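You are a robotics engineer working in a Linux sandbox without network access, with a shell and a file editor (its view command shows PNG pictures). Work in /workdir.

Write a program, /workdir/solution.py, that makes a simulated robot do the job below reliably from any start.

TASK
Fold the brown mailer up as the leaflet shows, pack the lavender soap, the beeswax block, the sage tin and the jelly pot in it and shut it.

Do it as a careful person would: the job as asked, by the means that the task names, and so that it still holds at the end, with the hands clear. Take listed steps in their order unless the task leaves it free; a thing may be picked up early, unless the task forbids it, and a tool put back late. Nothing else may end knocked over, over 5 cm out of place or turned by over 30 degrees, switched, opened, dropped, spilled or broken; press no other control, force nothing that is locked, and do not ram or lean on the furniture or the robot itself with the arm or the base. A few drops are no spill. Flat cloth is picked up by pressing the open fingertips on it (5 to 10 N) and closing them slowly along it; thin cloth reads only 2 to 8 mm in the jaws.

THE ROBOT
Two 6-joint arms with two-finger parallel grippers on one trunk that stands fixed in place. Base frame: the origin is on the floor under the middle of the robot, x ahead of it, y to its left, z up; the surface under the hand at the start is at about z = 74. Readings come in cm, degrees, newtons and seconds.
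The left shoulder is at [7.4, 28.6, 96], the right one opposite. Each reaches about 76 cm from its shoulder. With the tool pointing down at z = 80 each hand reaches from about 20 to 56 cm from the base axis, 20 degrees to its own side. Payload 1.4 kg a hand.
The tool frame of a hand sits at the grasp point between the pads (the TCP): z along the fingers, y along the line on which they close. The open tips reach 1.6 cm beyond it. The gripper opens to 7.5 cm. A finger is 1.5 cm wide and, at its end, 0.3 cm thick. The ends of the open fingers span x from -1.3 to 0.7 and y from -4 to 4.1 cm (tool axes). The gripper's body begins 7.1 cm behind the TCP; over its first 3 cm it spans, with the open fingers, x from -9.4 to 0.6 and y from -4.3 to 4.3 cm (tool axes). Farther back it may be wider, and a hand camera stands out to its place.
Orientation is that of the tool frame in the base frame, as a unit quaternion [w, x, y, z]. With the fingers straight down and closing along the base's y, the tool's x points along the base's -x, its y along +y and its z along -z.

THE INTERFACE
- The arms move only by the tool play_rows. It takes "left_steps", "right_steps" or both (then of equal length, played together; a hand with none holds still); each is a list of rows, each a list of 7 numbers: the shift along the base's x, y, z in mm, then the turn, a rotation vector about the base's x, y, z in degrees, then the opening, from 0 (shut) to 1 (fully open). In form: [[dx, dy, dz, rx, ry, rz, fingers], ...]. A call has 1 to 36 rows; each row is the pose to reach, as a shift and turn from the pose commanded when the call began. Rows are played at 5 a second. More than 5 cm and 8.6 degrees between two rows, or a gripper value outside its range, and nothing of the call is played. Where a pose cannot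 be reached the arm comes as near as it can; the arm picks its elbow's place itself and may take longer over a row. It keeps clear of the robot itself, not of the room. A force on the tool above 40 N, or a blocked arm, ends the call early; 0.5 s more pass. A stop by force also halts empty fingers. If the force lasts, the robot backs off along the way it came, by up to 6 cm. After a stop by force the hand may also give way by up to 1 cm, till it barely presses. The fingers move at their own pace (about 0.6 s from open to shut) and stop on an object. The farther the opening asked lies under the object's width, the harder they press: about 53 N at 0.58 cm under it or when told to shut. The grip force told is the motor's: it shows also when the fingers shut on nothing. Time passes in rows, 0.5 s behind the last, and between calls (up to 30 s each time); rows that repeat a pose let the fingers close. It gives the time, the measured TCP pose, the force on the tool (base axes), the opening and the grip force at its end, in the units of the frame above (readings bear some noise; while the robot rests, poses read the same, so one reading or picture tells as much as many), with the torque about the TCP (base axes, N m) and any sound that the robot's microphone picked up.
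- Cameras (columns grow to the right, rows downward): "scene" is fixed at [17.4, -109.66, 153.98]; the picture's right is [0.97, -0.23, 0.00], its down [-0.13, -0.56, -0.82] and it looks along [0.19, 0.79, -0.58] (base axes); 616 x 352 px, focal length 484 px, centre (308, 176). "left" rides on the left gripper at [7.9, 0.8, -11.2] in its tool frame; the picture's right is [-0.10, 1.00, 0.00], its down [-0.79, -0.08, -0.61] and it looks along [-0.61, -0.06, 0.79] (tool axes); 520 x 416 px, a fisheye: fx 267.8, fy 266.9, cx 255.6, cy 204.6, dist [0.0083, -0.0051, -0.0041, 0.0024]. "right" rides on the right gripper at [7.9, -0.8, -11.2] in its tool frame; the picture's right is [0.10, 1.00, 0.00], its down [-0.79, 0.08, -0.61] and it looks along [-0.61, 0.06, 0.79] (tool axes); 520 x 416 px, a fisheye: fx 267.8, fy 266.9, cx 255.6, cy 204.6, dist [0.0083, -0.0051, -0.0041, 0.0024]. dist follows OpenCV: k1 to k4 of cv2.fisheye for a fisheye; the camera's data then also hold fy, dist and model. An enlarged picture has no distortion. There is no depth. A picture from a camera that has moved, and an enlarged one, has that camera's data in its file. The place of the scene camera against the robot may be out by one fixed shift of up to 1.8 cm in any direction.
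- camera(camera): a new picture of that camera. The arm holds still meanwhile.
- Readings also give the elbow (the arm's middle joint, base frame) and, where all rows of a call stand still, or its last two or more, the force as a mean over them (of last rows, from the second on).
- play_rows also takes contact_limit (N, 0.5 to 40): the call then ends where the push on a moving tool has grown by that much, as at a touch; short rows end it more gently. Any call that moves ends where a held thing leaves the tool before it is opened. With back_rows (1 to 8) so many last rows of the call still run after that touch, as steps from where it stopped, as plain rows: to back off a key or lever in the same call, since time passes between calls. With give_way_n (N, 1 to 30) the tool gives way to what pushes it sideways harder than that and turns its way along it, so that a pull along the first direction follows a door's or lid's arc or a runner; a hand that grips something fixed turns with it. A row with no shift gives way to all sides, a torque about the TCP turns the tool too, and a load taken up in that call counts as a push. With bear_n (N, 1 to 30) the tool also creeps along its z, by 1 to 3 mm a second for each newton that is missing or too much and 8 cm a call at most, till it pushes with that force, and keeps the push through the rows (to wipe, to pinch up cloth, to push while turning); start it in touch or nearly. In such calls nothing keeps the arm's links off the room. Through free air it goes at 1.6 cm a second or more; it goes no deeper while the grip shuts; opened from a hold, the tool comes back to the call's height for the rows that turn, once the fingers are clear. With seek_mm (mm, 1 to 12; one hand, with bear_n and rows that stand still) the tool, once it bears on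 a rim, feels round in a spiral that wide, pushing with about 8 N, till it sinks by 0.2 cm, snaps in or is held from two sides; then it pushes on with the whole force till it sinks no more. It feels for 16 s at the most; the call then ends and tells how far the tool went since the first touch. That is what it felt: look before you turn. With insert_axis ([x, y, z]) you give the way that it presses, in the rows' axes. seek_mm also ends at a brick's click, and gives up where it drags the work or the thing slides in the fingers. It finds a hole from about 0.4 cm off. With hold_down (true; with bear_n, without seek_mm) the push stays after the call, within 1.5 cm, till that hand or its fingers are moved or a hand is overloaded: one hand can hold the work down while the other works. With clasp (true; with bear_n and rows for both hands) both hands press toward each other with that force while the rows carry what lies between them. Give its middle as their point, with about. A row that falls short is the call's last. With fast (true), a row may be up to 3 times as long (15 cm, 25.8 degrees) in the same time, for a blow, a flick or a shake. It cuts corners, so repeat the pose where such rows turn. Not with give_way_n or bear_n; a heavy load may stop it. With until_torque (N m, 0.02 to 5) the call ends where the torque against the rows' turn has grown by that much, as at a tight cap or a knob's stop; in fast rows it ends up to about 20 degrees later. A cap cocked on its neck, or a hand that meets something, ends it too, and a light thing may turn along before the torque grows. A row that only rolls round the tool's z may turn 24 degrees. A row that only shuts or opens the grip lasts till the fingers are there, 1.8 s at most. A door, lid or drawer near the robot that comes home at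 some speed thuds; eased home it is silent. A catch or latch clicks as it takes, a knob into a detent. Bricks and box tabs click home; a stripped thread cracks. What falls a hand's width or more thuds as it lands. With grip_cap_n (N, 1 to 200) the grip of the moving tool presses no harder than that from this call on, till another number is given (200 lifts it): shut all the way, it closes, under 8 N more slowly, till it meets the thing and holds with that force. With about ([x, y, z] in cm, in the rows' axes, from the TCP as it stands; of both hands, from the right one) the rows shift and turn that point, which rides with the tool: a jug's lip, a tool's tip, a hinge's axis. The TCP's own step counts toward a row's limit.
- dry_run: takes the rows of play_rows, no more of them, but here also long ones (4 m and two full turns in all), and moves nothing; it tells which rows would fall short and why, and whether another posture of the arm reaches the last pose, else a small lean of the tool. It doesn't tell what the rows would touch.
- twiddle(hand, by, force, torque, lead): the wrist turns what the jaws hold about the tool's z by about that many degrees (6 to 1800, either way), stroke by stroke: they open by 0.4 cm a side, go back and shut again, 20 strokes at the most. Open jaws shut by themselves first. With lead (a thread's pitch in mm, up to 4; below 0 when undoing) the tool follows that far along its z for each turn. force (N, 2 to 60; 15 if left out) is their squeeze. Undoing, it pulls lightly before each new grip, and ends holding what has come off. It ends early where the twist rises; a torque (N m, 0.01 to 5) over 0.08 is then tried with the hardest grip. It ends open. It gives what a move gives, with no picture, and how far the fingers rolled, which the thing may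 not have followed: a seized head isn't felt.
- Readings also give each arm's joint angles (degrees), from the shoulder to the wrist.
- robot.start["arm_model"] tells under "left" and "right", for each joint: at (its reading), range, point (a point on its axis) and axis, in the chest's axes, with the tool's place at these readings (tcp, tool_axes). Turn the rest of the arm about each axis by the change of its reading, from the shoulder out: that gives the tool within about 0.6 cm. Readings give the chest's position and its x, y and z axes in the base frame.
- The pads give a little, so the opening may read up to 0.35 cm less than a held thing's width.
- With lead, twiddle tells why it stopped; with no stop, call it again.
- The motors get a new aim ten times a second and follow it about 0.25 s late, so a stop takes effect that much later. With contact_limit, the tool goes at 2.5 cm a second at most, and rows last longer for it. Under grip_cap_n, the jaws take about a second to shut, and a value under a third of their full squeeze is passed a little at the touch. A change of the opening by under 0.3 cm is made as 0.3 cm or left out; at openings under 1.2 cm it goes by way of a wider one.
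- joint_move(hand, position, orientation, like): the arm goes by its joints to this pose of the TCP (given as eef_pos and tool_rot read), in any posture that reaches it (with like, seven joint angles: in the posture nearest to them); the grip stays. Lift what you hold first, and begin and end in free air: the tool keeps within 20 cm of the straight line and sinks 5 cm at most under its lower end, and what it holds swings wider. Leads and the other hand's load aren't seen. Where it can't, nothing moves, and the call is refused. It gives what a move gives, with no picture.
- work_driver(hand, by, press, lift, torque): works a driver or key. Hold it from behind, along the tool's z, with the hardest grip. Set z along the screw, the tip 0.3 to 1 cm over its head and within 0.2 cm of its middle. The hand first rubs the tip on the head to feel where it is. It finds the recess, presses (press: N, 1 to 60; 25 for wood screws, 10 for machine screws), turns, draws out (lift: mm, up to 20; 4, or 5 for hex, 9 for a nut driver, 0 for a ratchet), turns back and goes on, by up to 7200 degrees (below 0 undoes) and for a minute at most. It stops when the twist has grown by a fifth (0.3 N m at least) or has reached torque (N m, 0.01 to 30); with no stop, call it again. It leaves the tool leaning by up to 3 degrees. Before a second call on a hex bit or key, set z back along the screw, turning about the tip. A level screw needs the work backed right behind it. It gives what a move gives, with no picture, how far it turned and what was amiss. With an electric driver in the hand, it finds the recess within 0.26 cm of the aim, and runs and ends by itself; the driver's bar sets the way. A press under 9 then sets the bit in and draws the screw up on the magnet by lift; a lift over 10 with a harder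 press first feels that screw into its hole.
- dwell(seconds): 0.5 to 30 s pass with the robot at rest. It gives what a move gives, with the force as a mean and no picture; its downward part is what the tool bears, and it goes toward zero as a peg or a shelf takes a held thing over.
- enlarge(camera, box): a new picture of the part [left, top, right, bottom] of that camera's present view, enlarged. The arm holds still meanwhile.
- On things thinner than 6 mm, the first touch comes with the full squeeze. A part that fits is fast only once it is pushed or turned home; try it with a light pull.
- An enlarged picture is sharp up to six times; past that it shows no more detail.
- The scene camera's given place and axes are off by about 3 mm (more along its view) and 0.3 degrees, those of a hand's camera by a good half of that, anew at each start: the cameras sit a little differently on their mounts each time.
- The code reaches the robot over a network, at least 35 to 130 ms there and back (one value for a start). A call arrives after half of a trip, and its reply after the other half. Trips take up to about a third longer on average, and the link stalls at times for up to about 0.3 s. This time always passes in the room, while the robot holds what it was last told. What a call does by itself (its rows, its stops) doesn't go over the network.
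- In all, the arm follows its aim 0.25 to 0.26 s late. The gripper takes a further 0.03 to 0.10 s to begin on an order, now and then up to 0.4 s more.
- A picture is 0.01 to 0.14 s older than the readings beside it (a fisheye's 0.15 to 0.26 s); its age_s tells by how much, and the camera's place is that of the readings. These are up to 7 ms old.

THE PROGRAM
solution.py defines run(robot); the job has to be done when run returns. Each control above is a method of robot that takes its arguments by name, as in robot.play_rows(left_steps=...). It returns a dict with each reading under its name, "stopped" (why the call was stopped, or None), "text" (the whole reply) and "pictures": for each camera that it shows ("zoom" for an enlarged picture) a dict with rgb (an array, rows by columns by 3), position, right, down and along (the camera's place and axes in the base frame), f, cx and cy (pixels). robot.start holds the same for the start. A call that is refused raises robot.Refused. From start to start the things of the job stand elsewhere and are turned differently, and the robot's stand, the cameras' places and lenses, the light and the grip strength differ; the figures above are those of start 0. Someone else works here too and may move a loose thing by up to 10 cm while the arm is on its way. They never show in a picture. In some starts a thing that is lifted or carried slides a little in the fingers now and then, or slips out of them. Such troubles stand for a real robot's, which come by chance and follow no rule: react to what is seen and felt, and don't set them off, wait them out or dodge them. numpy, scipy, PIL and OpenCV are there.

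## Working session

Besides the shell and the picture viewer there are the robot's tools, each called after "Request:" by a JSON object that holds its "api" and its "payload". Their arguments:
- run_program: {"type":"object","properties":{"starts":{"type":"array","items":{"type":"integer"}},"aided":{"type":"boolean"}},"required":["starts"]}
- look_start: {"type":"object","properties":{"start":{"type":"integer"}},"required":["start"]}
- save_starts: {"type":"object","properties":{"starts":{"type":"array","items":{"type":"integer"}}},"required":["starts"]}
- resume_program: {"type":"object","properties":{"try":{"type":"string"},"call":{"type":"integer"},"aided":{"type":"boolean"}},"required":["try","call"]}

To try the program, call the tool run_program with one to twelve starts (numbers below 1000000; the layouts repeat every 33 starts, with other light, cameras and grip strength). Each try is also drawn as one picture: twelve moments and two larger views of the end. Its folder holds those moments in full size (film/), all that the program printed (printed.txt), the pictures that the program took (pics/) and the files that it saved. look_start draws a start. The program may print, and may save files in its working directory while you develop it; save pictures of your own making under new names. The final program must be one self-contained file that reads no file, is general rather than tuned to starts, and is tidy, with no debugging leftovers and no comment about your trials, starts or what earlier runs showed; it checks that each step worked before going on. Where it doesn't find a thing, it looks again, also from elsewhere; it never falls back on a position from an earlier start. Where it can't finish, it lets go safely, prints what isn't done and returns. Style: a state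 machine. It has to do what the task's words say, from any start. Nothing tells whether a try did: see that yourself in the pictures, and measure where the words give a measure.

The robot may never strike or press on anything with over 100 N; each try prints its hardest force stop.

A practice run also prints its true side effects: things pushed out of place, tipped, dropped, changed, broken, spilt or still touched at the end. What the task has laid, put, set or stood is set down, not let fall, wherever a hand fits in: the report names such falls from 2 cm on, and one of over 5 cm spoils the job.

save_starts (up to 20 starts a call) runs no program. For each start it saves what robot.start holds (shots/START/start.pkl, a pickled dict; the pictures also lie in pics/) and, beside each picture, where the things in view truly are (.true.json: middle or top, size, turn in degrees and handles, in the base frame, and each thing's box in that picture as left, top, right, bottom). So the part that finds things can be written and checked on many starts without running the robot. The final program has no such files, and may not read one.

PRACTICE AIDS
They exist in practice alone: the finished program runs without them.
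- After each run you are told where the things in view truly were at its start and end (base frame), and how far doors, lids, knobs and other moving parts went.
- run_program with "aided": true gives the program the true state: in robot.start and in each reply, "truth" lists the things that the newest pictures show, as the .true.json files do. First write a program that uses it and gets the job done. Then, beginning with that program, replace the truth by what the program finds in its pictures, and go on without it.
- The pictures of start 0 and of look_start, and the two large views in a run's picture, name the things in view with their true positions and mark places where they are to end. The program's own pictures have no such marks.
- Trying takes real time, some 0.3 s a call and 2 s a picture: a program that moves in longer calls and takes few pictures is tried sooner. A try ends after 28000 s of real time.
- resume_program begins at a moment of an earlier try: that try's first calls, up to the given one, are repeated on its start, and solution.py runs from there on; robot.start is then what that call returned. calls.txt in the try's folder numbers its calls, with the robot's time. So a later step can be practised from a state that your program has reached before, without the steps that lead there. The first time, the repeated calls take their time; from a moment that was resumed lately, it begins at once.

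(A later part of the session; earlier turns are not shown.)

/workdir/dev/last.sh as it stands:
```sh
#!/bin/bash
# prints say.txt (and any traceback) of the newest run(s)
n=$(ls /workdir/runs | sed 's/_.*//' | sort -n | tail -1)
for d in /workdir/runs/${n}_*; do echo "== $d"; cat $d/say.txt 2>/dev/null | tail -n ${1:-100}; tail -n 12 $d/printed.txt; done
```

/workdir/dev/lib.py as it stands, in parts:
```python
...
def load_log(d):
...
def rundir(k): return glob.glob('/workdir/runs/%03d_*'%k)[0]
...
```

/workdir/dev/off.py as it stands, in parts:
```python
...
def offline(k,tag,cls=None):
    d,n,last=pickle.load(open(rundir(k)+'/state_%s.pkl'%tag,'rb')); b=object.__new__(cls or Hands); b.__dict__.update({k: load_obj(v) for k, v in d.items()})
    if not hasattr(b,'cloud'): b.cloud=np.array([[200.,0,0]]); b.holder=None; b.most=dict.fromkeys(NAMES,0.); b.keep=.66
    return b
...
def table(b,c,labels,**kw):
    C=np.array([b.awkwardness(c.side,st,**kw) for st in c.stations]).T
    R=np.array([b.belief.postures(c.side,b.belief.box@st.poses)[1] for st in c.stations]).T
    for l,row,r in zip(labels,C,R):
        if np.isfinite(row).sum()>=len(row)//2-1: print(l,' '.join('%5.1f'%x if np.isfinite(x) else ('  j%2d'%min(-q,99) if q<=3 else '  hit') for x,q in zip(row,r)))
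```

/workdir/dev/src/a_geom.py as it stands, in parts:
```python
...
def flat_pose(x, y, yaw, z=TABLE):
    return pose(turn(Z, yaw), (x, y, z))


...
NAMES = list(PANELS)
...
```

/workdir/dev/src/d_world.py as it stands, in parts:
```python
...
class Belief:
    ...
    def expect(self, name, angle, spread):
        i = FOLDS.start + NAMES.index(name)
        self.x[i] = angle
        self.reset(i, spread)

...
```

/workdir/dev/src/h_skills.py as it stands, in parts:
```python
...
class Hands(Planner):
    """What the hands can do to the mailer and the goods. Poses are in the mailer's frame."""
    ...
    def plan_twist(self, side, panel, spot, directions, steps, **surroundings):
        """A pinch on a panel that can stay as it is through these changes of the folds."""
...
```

```bash
cd /workdir/dev; ./last.sh 200 | cut -c1-180 | grep -v "take_up\|set_down\|let_go\| hold<"
```

```text
== /workdir/runs/064_start15
   plan plan_push<bend<crease_ r 0.8 1s (14 59 c115) (-5 59 c106) [  7.3 -16.5  14.2]
   plan plan_hold<bend<crease_ l 1.7 3s (35 -23 c163) (35 -23 c163) [0.  0.  0.7]
   plan plan_push<bend<crease_ l 6.0 1s (-36 -69 c128) (59 19 c100) [ 8.9 -9.4 13.6]
#469 TRAVEL right True back 89
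#470 TRAVEL left True topR 86
   #471 look l 0.77 [44.2  0.1] 5.9 
   #478 look r 0.71 [44.3  0.2] 6.0 
#479 bend<crease_wing<run r[8.4 -13.1 12.6] lag[-0.3 0.1 -0.4] F[-6 2 1] w0.0 | 
#480 bend<crease_wing r[6. -5.4 12.9] lag[-0.6 0.2 -0.3] F[-6 -3 2] w0.0 | wingR 164 lid -6 back 87
#482 bend<crease_wing r[2.3 -10.2 12.8] lag[-0.2 -0.3 -0.6] F[-4 1 2] w0.0 | wingR 99
#483 withdraw<bend<crease_w r[2.6 -14.2 15.] lag[-0.3 -0.1 -0.5] F[-4 0 1] w0.0 | 
   #484 look r 0.67 [44.3  0. ] 6.1 wingR 96~3(99)
   plan plan_push<bend<crease_ l 0.3 1s (-5 -59 c111) (36 -69 c89) [ 8.6 16.3 14.2]
   plan plan_hold<bend<crease_ r 1.6 2s (17 10 c-98) (17 10 c-98) [ 0.  -3.   0.5]
   plan plan_push<bend<crease_ r 6.7 1s (59 -19 c-100) (47 -27 c-47) [ 4.8 13.5 14.2]
#487 TRAVEL left True backearR 90 lid -2
   #490 look r 0.73 [44.3  0.1] 6.0 
   #497 look l 0.75 [44.3  0.1] 5.9 
#498 bend<crease_wing<run l[9.1 12.6 12.3] lag[-0.4 0.2 -0.3] F[-4 0 0] w0.0 | 
#499 bend<crease_wing l[6.7 5.2 13.3] lag[-1. 0. -0.8] F[-5 2 1] w0.0 | wingL 3 lid -6
#501 bend<crease_wing l[2.5 9.8 12.7] lag[-0.3 0.2 -0.4] F[1 0 0] w0.0 | 
#502 withdraw<bend<crease_w l[1.6 14. 13.7] lag[-0.1 0.2 0.1] F[1 0 -2] w0.0 | 
   #503 look l 0.39 [44.3  0.3] 6.2 wingL 96~7(3)
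STATE b at call 504
jelly pot 0.6429635768997417 right 45
#517 TRAVEL right False POT [ 17.5 -22.1   1.9] t0 stopped in row 5 (right hand): the held thing left the tool; the commanded pose is now the
  File "solution.py", line 1762, in run
    pack(b); truth_box(b)
    ~~~~^^^
  File "solution.py", line 1756, in pack
                              ~~~~~~~~~~^^^^^^^^^^^^^^^^^^
    self.bring(side, Way(above.T), load=thing.load(lean))
    ~~~~~~~~~~^^^^^^^^^^^^^^^^^^^^^^^^^^^^^^^^^^^^^^^^^^^
  File "solution.py", line 1246, in bring
    raise Trouble(f'no free way for the {side} hand to {np.round(way.T[:3, 3], 1)}')
<run_path>.Trouble: no free way for the right hand to [45.3  5.2 84.3]
```

```bash
cd /workdir/dev; grep "take_up" ../runs/064*/say.txt | cut -c1-150; cat > t.py <<'EOF'
from off import *
L=load_log(rundir(64))
for e in L[-4:]:
    r=e['r']; print(e['n'],e['name'],{k:v for k,v in e['kw'].items() if 'steps' not in k},np.array(e['kw'].get('right_steps',[]))[:6].round(1).tolist(),r.get('right_width'),r.get('right_grip_force'),[ (t['centre'],t['tilt']) for t in r['truth'] if 'pot' in t['name']])
print(L[-1]['r']['text'][:500])
EOF
python3 t.py; cat > o3.py <<'EOF'
from off import *
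b=offline(63,'a'); b.belief.box=flat_pose(43.5,0,0)
for n in NAMES: b.belief.expect(n,0 if n[:3] in('lid','tuc','win') else 89,.2)
dirs=np.arange(220,270,10)
for spot in ((20.3,12.4),):
    steps=[{'wingL':a,'lid':l} for a,l in ((100,0),(135,0),(135,15),(142,15),(148,15),(142,28),(148,28),(154,28),(148,40),(154,40))]; print(steps)
    c=Hands.plan_twist(b,'left','wingL',spot,dirs,steps)
    table(b,c,[(int(d),k) for d in dirs for k in '+-'])
EOF
python3 o3.py
```

```text
#512 take_up<pack<run r[18.2 -24.1 1.8] lag[0.1 -0. -0.4] F[0 0 1] w6.8 | 
#515 grip<take_up<pack r[18. -24.1 1.3] lag[0.2 0. 0.1] F[-3 0 1] w4.2 | POT [ 17.6 -24.2   2. ] t0
#516 take_up<pack<run r[17.6 -24.1 2.7] lag[0.7 -0. 1.7] F[0 1 -2] w4.2 | POT [ 17.1 -24.1   3.1] t2
514 play_rows {} [[-9.8, 0.1, -7.1, 0.1, 2.6, 0.0, 0.9]] 6.81 0.1 [([64.5, -22.3, 75.9], 0)]
515 play_rows {'grip_cap_n': 25} [[4.6, 0.0, 9.2, -0.0, -1.1, -0.0, 0.0], [4.6, 0.0, 9.2, -0.0, -1.1, -0.0, 0.0], [4.6, 0.0, 9.2, -0.0, -1.1, -0.0, 0.0], [4.6, 0.0, 9.2, -0.0, -1.1, -0.0, 0.0]] 4.2 24.7 [([64.1, -22.0, 76.0], 0)]
516 play_rows {} [[3.9, 0.1, 18.0, 0.0, -0.9, -0.0, 0.0], [8.7, 0.1, 37.4, 0.0, -2.1, -0.0, 0.0], [10.9, 0.2, 54.3, 0.1, -2.9, -0.1, 0.0]] 4.19 24.5 [([63.6, -22.0, 77.1], 2)]
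517 play_rows {} [[7.7, 16.5, 14.5, -0.5, -2.1, -0.1, 0.0], [14.8, 31.7, 29.0, -0.7, -4.2, -0.4, 0.0], [19.2, 48.6, 43.6, -0.6, -6.1, -0.1, 0.0], [22.3, 65.6, 58.2, -0.4, -7.9, 0.3, 0.0], [24.5, 82.9, 73.2, -0.2, -9.8, 0.7, 0.0], [25.9, 100.3, 88.5, 0.2, -11.7, 1.1, 0.0]] 2.21 0.1 [([63.8, -20.0, 75.9], 0)]
time: 1083.1
left_eef_pos: [43.29, 15.62, 89.53]
left_tool_rot: [0.476, 0.508, 0.633, -0.339]
left_force: [0.7, -1.0, -2.9]
left_ft_torque: [0.04, -0.03, 0.07]
left_width: 0.0
left_grip_force: 38.7
left_joint angles: [1.0, 16.4, 0.0, 129.1, -6.6, 24.8, -49.5]
left_elbow: [15.39, 29.81, 121.3]
right_eef_pos: [65.9, -15.25, 85.37]
right_tool_rot: [0.405, -0.436, 0.79, 0.147]
right_force: [1.2, -0.4, -1.3]
right_ft_torque: [0.0, 0.0, 0.0]
right_width: 2.21
right_grip_force: 0.1
right_joint angles: 
[{'wingL': 100, 'lid': 0}, {'wingL': 135, 'lid': 0}, {'wingL': 135, 'lid': 15}, {'wingL': 142, 'lid': 15}, {'wingL': 148, 'lid': 15}, {'wingL': 142, 'lid': 28}, {'wingL': 148, 'lid': 28}, {'wingL': 154, 'lid': 28}, {'wingL': 148, 'lid': 40}, {'wingL': 154, 'lid': 40}]
   plan plan_twist<<module> l inf 0s (-1 -40 c-89) (59 54 c101) [ 6.4 14.3 16.5]
(220, '+')   0.0   0.0   j14   0.0   0.0   0.1   0.9   0.6   0.8   hit  11.7   hit   0.7
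(230, '+')   0.0   0.0   j16   0.0   0.1   0.1   0.5   hit   hit   5.1   hit   8.2   j12
(240, '+')   0.0   0.0   j22   0.0   3.0   2.0   j 3   hit   j10   j90   j90   j90   j90
(240, '-')   0.0   0.0   0.0   0.5   0.8   j 4   j15   j30   j39   j45   j50   j51   j46
```

```bash
cd /workdir; wc -l dev/src/*.py dev/x_*.py
```

```text
   188 dev/src/a_geom.py
    84 dev/src/b_kin.py
   168 dev/src/c_fit.py
   197 dev/src/d_world.py
   190 dev/src/e_body.py
   293 dev/src/f_plan.py
    45 dev/src/g_things.py
   454 dev/src/h_skills.py
    23 dev/x_a.py
    68 dev/x_base.py
    13 dev/x_cal.py
   189 dev/x_h.py
    41 dev/x_h2.py
    52 dev/x_t.py
  2005 total
```

```bash
cd /workdir/dev; cat src/a_geom.py src/b_kin.py
```

```text
import re
from functools import partial

import numpy as np
import cv2
from scipy.spatial import cKDTree
from scipy.spatial.distance import cdist
from scipy.spatial.transform import Rotation as Rot

TABLE = 74.0
CARD = 0.28
X, Y, Z = np.eye(3)


# ---------------------------------------------------------------- poses

def unit(v):
    v = np.asarray(v, float)
    return v / np.linalg.norm(v)


def turn(axis, degrees):
    return cv2.Rodrigues(unit(axis) * np.radians(degrees))[0]


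def turns(axis, degrees):
    return Rot.from_rotvec(np.radians(degrees)[:, None] * axis)


def angle_about(axis, a, b):
    """Degrees about a unit axis from the direction a to the direction b."""
    return np.degrees(np.arctan2(np.cross(a, b) @ axis, (a * b).sum(axis=-1) - (a @ axis) * (b @ axis)))


def rotvec(R):
    return Rot.from_matrix(R).as_rotvec()


def pose(R=None, p=(0, 0, 0)):
    T = np.eye(4)
    if R is not None:
        T[:3, :3] = R
    T[:3, 3] = p
    return T


def inverse(T):
    return pose(T[:3, :3].T, -T[:3, :3].T @ T[:3, 3])


def apply(T, points):
    return np.asarray(points, float) @ T[:3, :3].T + T[:3, 3]


def about(point, axis, degrees):
    R = turn(axis, degrees)
    return pose(R, np.asarray(point, float) - R @ point)


def twist(x):
    """Pose from a shift (cm) and a rotation vector (radians)."""
    return pose(cv2.Rodrigues(np.asarray(x[3:6], float))[0], x[:3])


def untwist(T):
    return np.r_[T[:3, 3], rotvec(T[:3, :3])]


def blend(A, B, s):
    R = cv2.Rodrigues(s * rotvec(B[:3, :3] @ A[:3, :3].T))[0] @ A[:3, :3]
    return pose(R, A[:3, 3] + s * (B[:3, 3] - A[:3, 3]))


def gap(A, B):
    """Distance (cm) and angle (degrees) between two poses."""
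    return (np.linalg.norm(A[:3, 3] - B[:3, 3]),
            np.degrees(np.linalg.norm(rotvec(B[:3, :3] @ A[:3, :3].T))))


def flat_pose(x, y, yaw, z=TABLE):
    return pose(turn(Z, yaw), (x, y, z))


def yaw_of(T):
    return np.degrees(np.arctan2(T[1, 0], T[0, 0]))


def heading(degrees):
    return np.array([np.cos(np.radians(degrees)), np.sin(np.radians(degrees)), 0.0])


def shifted(T, shift):
    return pose(p=shift) @ T


def wrap(degrees, period=360.0):
    return (degrees + period / 2) % period - period / 2


# ---------------------------------------------------------------- the mailer
# Mailer frame: origin under the middle of the floor, x towards the lid, y to
# the left. Every panel is given as it lies in the flat blank.

def mirrored(half):
    return half + [(u, -v) for u, v in reversed(half)]


def make_panels():
    """name: (parent, point on the crease, axis of the fold, outline)."""
    panels = {
        'floor': (None, (0, 0), X, mirrored([(-6.15, 9.83), (6.15, 9.83)])),
        'front': ('floor', (-6.15, 0), Y, mirrored([(-11.35, .3), (-11.7, .8), (-12.38, 1.05), (-12.38, 9.5), (-6.15, 9.5)])),
        'back': ('floor', (6.15, 0), -Y, mirrored([(6.15, 9.5), (12.42, 9.5)])),
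        'lid': ('back', (12.42, 0), -Y, mirrored([(12.42, 8.72), (24.38, 8.72)])),
        'tuck': ('lid', (24.38, 0), -Y, mirrored([(24.38, 8.15), (27.7, 8.15), (28.75, 7.85), (29.55, 7.05), (29.85, 6.0)])),
    }
    ear = [(12.2, 9.5), (12.0, 12.75), (10.63, 15.2), (6.9, 15.2), (6.48, 14.75), (6.48, 9.5)]
    wing = [(12.65, 8.72), (12.8, 9.4), (13.2, 10.4), (14.1, 11.55), (15.3, 12.55), (17.7, 14.0), (21.75, 14.0), (23.6, 8.72)]
    inner = [(-5.85, 16.81), (-5.55, 22.87), (-4.4, 22.87), (-4.2, 23.17), (-2.2, 23.17), (-2.0, 22.87),
             (2.0, 22.87), (2.2, 23.17), (4.2, 23.17), (4.4, 22.87), (5.55, 22.87), (5.85, 16.81)]
    for side, s in (('L', 1), ('R', -1)):
        for name, parent, crease, outline in (
                ('outer' + side, 'floor', 9.83, [(-6.25, 9.83), (-6.25, 16.12), (6.25, 16.12), (6.25, 9.83)]),
                ('top' + side, 'outer' + side, 16.12, [(-5.87, 16.12), (-5.87, 16.81), (5.87, 16.81), (5.87, 16.12)]),
                ('inner' + side, 'top' + side, 16.81, inner),
                ('frontear' + side, 'front', 9.5, [(-u, v) for u, v in ear]),
                ('backear' + side, 'back', 9.5, ear),
                ('wing' + side, 'lid', 8.72, wing)):
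            panels[name] = (parent, (0, s * crease), s * X, [(u, s * v) for u, v in outline])
    return {name: (parent, np.array([*crease, CARD / 2]), axis, np.array(outline, float))
            for name, (parent, crease, axis, outline) in panels.items()}


PANELS = make_panels()
NAMES = list(PANELS)


def panel_poses(angles):
    """For each panel, the pose that carries it from the flat blank to its folded place."""
    poses = {}
    for name, (parent, crease, axis, _) in PANELS.items():
        poses[name] = np.eye(4) if parent is None else poses[parent] @ about(crease, axis, angles.get(name, 0.0))
    return poses


def inside_outline(outline, points):
    a, b = outline, np.roll(outline, -1, axis=0)
    u, v = points[:, :1], points[:, 1:2]
    spans = (a[:, 1] > v) != (b[:, 1] > v)
    slope = (b[:, 0] - a[:, 0]) / np.where(b[:, 1] == a[:, 1], 1.0, b[:, 1] - a[:, 1])
    return (spans & (u < a[:, 0] + (v - a[:, 1]) * slope)).sum(axis=1) % 2 == 1


# ---------------------------------------------------------------- cameras

class View:
    """One picture with its lens and its place as the robot reads it."""

    def __init__(self, picture):
        self.rgb = np.asarray(picture['rgb'])
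        self.height, self.width = self.rgb.shape[:2]
        self.f = np.array([picture['f'], picture.get('fy', picture['f'])], float)
        self.centre = np.array([picture['cx'], picture['cy']], float)
        self.dist = np.array(picture['dist'], float) if picture.get('model') == 'fisheye' else None
        axes = np.array([picture['right'], picture['down'], picture['along']], float).T
        self.read_pose = pose(Rot.from_matrix(axes).as_matrix(), picture['position'])

    def bent(self, theta):
        k, t = self.dist, theta * theta
        return theta * (1 + t * (k[0] + t * (k[1] + t * (k[2] + t * k[3]))))

    def project(self, P):
        """Pixels of points given in the camera's frame."""
        if self.dist is None:
            return self.centre + self.f * P[..., :2] / np.maximum(P[..., 2:], 1e-3)
        r = np.maximum(np.hypot(P[..., 0], P[..., 1]), 1e-9)
        return self.centre + self.f * P[..., :2] * (self.bent(np.arctan2(r, P[..., 2])) / r)[..., None]

    def rays(self, pixels):
        q = (np.asarray(pixels, float) - self.centre) / self.f
        if self.dist is None:
            d = np.concatenate([q, np.ones(q.shape[:-1] + (1,))], axis=-1)
            return d / np.linalg.norm(d, axis=-1, keepdims=True)
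        r = np.maximum(np.hypot(q[..., 0], q[..., 1]), 1e-9)
        theta = r.copy()
        for _ in range(5):
            theta += r - self.bent(theta)
        return np.concatenate([q * (np.sin(theta) / r)[..., None], np.cos(theta)[..., None]], axis=-1)


# ---------------------------------------------------------------- arms

class Chain:
    """Kinematics of one arm, from the model that the robot tells."""

    def __init__(self, model, chest):
        used = [i for i, a in enumerate(model['axis']) if np.linalg.norm(a) > 0.5]
        self.used = used
        self.at = np.array(model['at'], float)[used]
        self.range = np.array(model['range'], float)[used]
        self.points = apply(chest, np.array(model['point'], float)[used])
        self.axes = np.array([unit(model['axis'][i]) for i in used]) @ chest[:3, :3].T
        self.tool = chest @ pose(Rot.from_matrix(np.array(model['tool_axes']).T).as_matrix(), model['tcp'])

    def forward(self, q):
        """Tool pose, and a point and the direction of each joint's axis."""
        T, points, axes = np.eye(4), [], []
        for point, axis, angle in zip(self.points, self.axes, q - self.at):
            points.append(apply(T, point))
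            axes.append(T[:3, :3] @ axis)
            T = T @ about(point, axis, angle)
        return T @ self.tool, np.array(points), np.array(axes)

    def forward_many(self, Q):
        """The same for many postures at once."""
        R, p, points, axes = np.tile(np.eye(3), (len(Q), 1, 1)), np.zeros((len(Q), 3)), [], []
        for point, axis, angles in zip(self.points, self.axes, np.radians(Q - self.at).T):
            points.append(R @ point + p)
            axes.append(R @ axis)
            R = R @ Rot.from_rotvec(angles[:, None] * axis).as_matrix()
            p = points[-1] - R @ point
        return R @ self.tool[:3, :3], R @ self.tool[:3, 3] + p, np.stack(points, 1), np.stack(axes, 1)

    def jacobian(self, q):
        T, points, axes = self.forward(q)
        return T, np.vstack([np.cross(axes, T[:3, 3] - points).T, axes.T])

    def room(self, Q):
        """How far (degrees) the joints stay from their ends."""
        return np.minimum(Q - self.range[:, 0], self.range[:, 1] - Q).min(axis=-1)

    def postures(self, poses):
        """Joint angles for many tool poses at once, in closed form, and which of the poses are near enough."""
        foot, shoulder, elbow, wrist = self.points[:4]
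        swing, pitch, _, _, nod, roll = self.axes
        centre = self.points[5] + roll * ((self.points[4] - self.points[5]) @ roll)
        motion = Rot.from_matrix(poses[:, :3, :3] @ self.tool[:3, :3].T)
        goal = poses[:, :3, 3] + motion.apply(centre - self.tool[:3, 3])
        swung = angle_about(swing, centre - foot, goal - foot)
        goal, motion = foot + turns(swing, -swung).apply(goal - foot), turns(swing, -swung) * motion
        pitched = angle_about(pitch, roll, motion.apply(roll))
        reach = goal - turns(pitch, pitched).apply(centre - wrist) - shoulder
        motion = turns(pitch, -pitched) * motion
        upper, fore = elbow - shoulder, wrist - elbow
        cosine = ((reach ** 2).sum(axis=1) - upper @ upper - fore @ fore) / (2 * np.linalg.norm(upper) * np.linalg.norm(fore))
        bend = angle_about(pitch, upper, fore)
        bent = np.sign(bend) * np.degrees(np.arccos(np.clip(cosine, -1, 1))) - bend
        raised = angle_about(pitch, upper + turns(pitch, bent).apply(fore), reach)
        nodded = angle_about(nod, roll, motion.apply(roll))
        rolled = angle_about(roll, nod, (turns(nod, -nodded) * motion).apply(nod))
        Q = self.at + np.c_[swung, np.c_[raised, bent, pitched - raised - bent] * np.sign(self.axes[1:4] @ pitch), nodded, rolled]
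        middle = self.range.mean(axis=1)
        return middle + wrap(Q - middle), np.abs(cosine) < 0.998

    def solve(self, goal, q=None):
        """Joint angles for a tool pose, and how far (degrees) they stay from their ends; below 0 if out of reach."""
        q = self.postures(goal[None])[0][0] if q is None else np.array(q, float)
        for _ in range(40):
            T, J = self.jacobian(q)
            miss = np.r_[goal[:3, 3] - T[:3, 3], 20 * rotvec(goal[:3, :3] @ T[:3, :3].T)]
            if np.linalg.norm(miss) < 0.02:
                return q, self.room(q)
            J[3:] *= 20
            step = np.degrees(np.linalg.solve(J.T @ J + 2.0 * np.eye(6), J.T @ miss))
            q = q + step * min(1.0, 25 / np.abs(step).max())
            q[5] = wrap(q[5])
        return q, -90.0


def make_chains(start):
    chest = pose(np.array(start['chest axes'], float).T, start['chest position'])
    return {side: Chain(start['arm_model'][side], chest) for side in ('left', 'right')}
```

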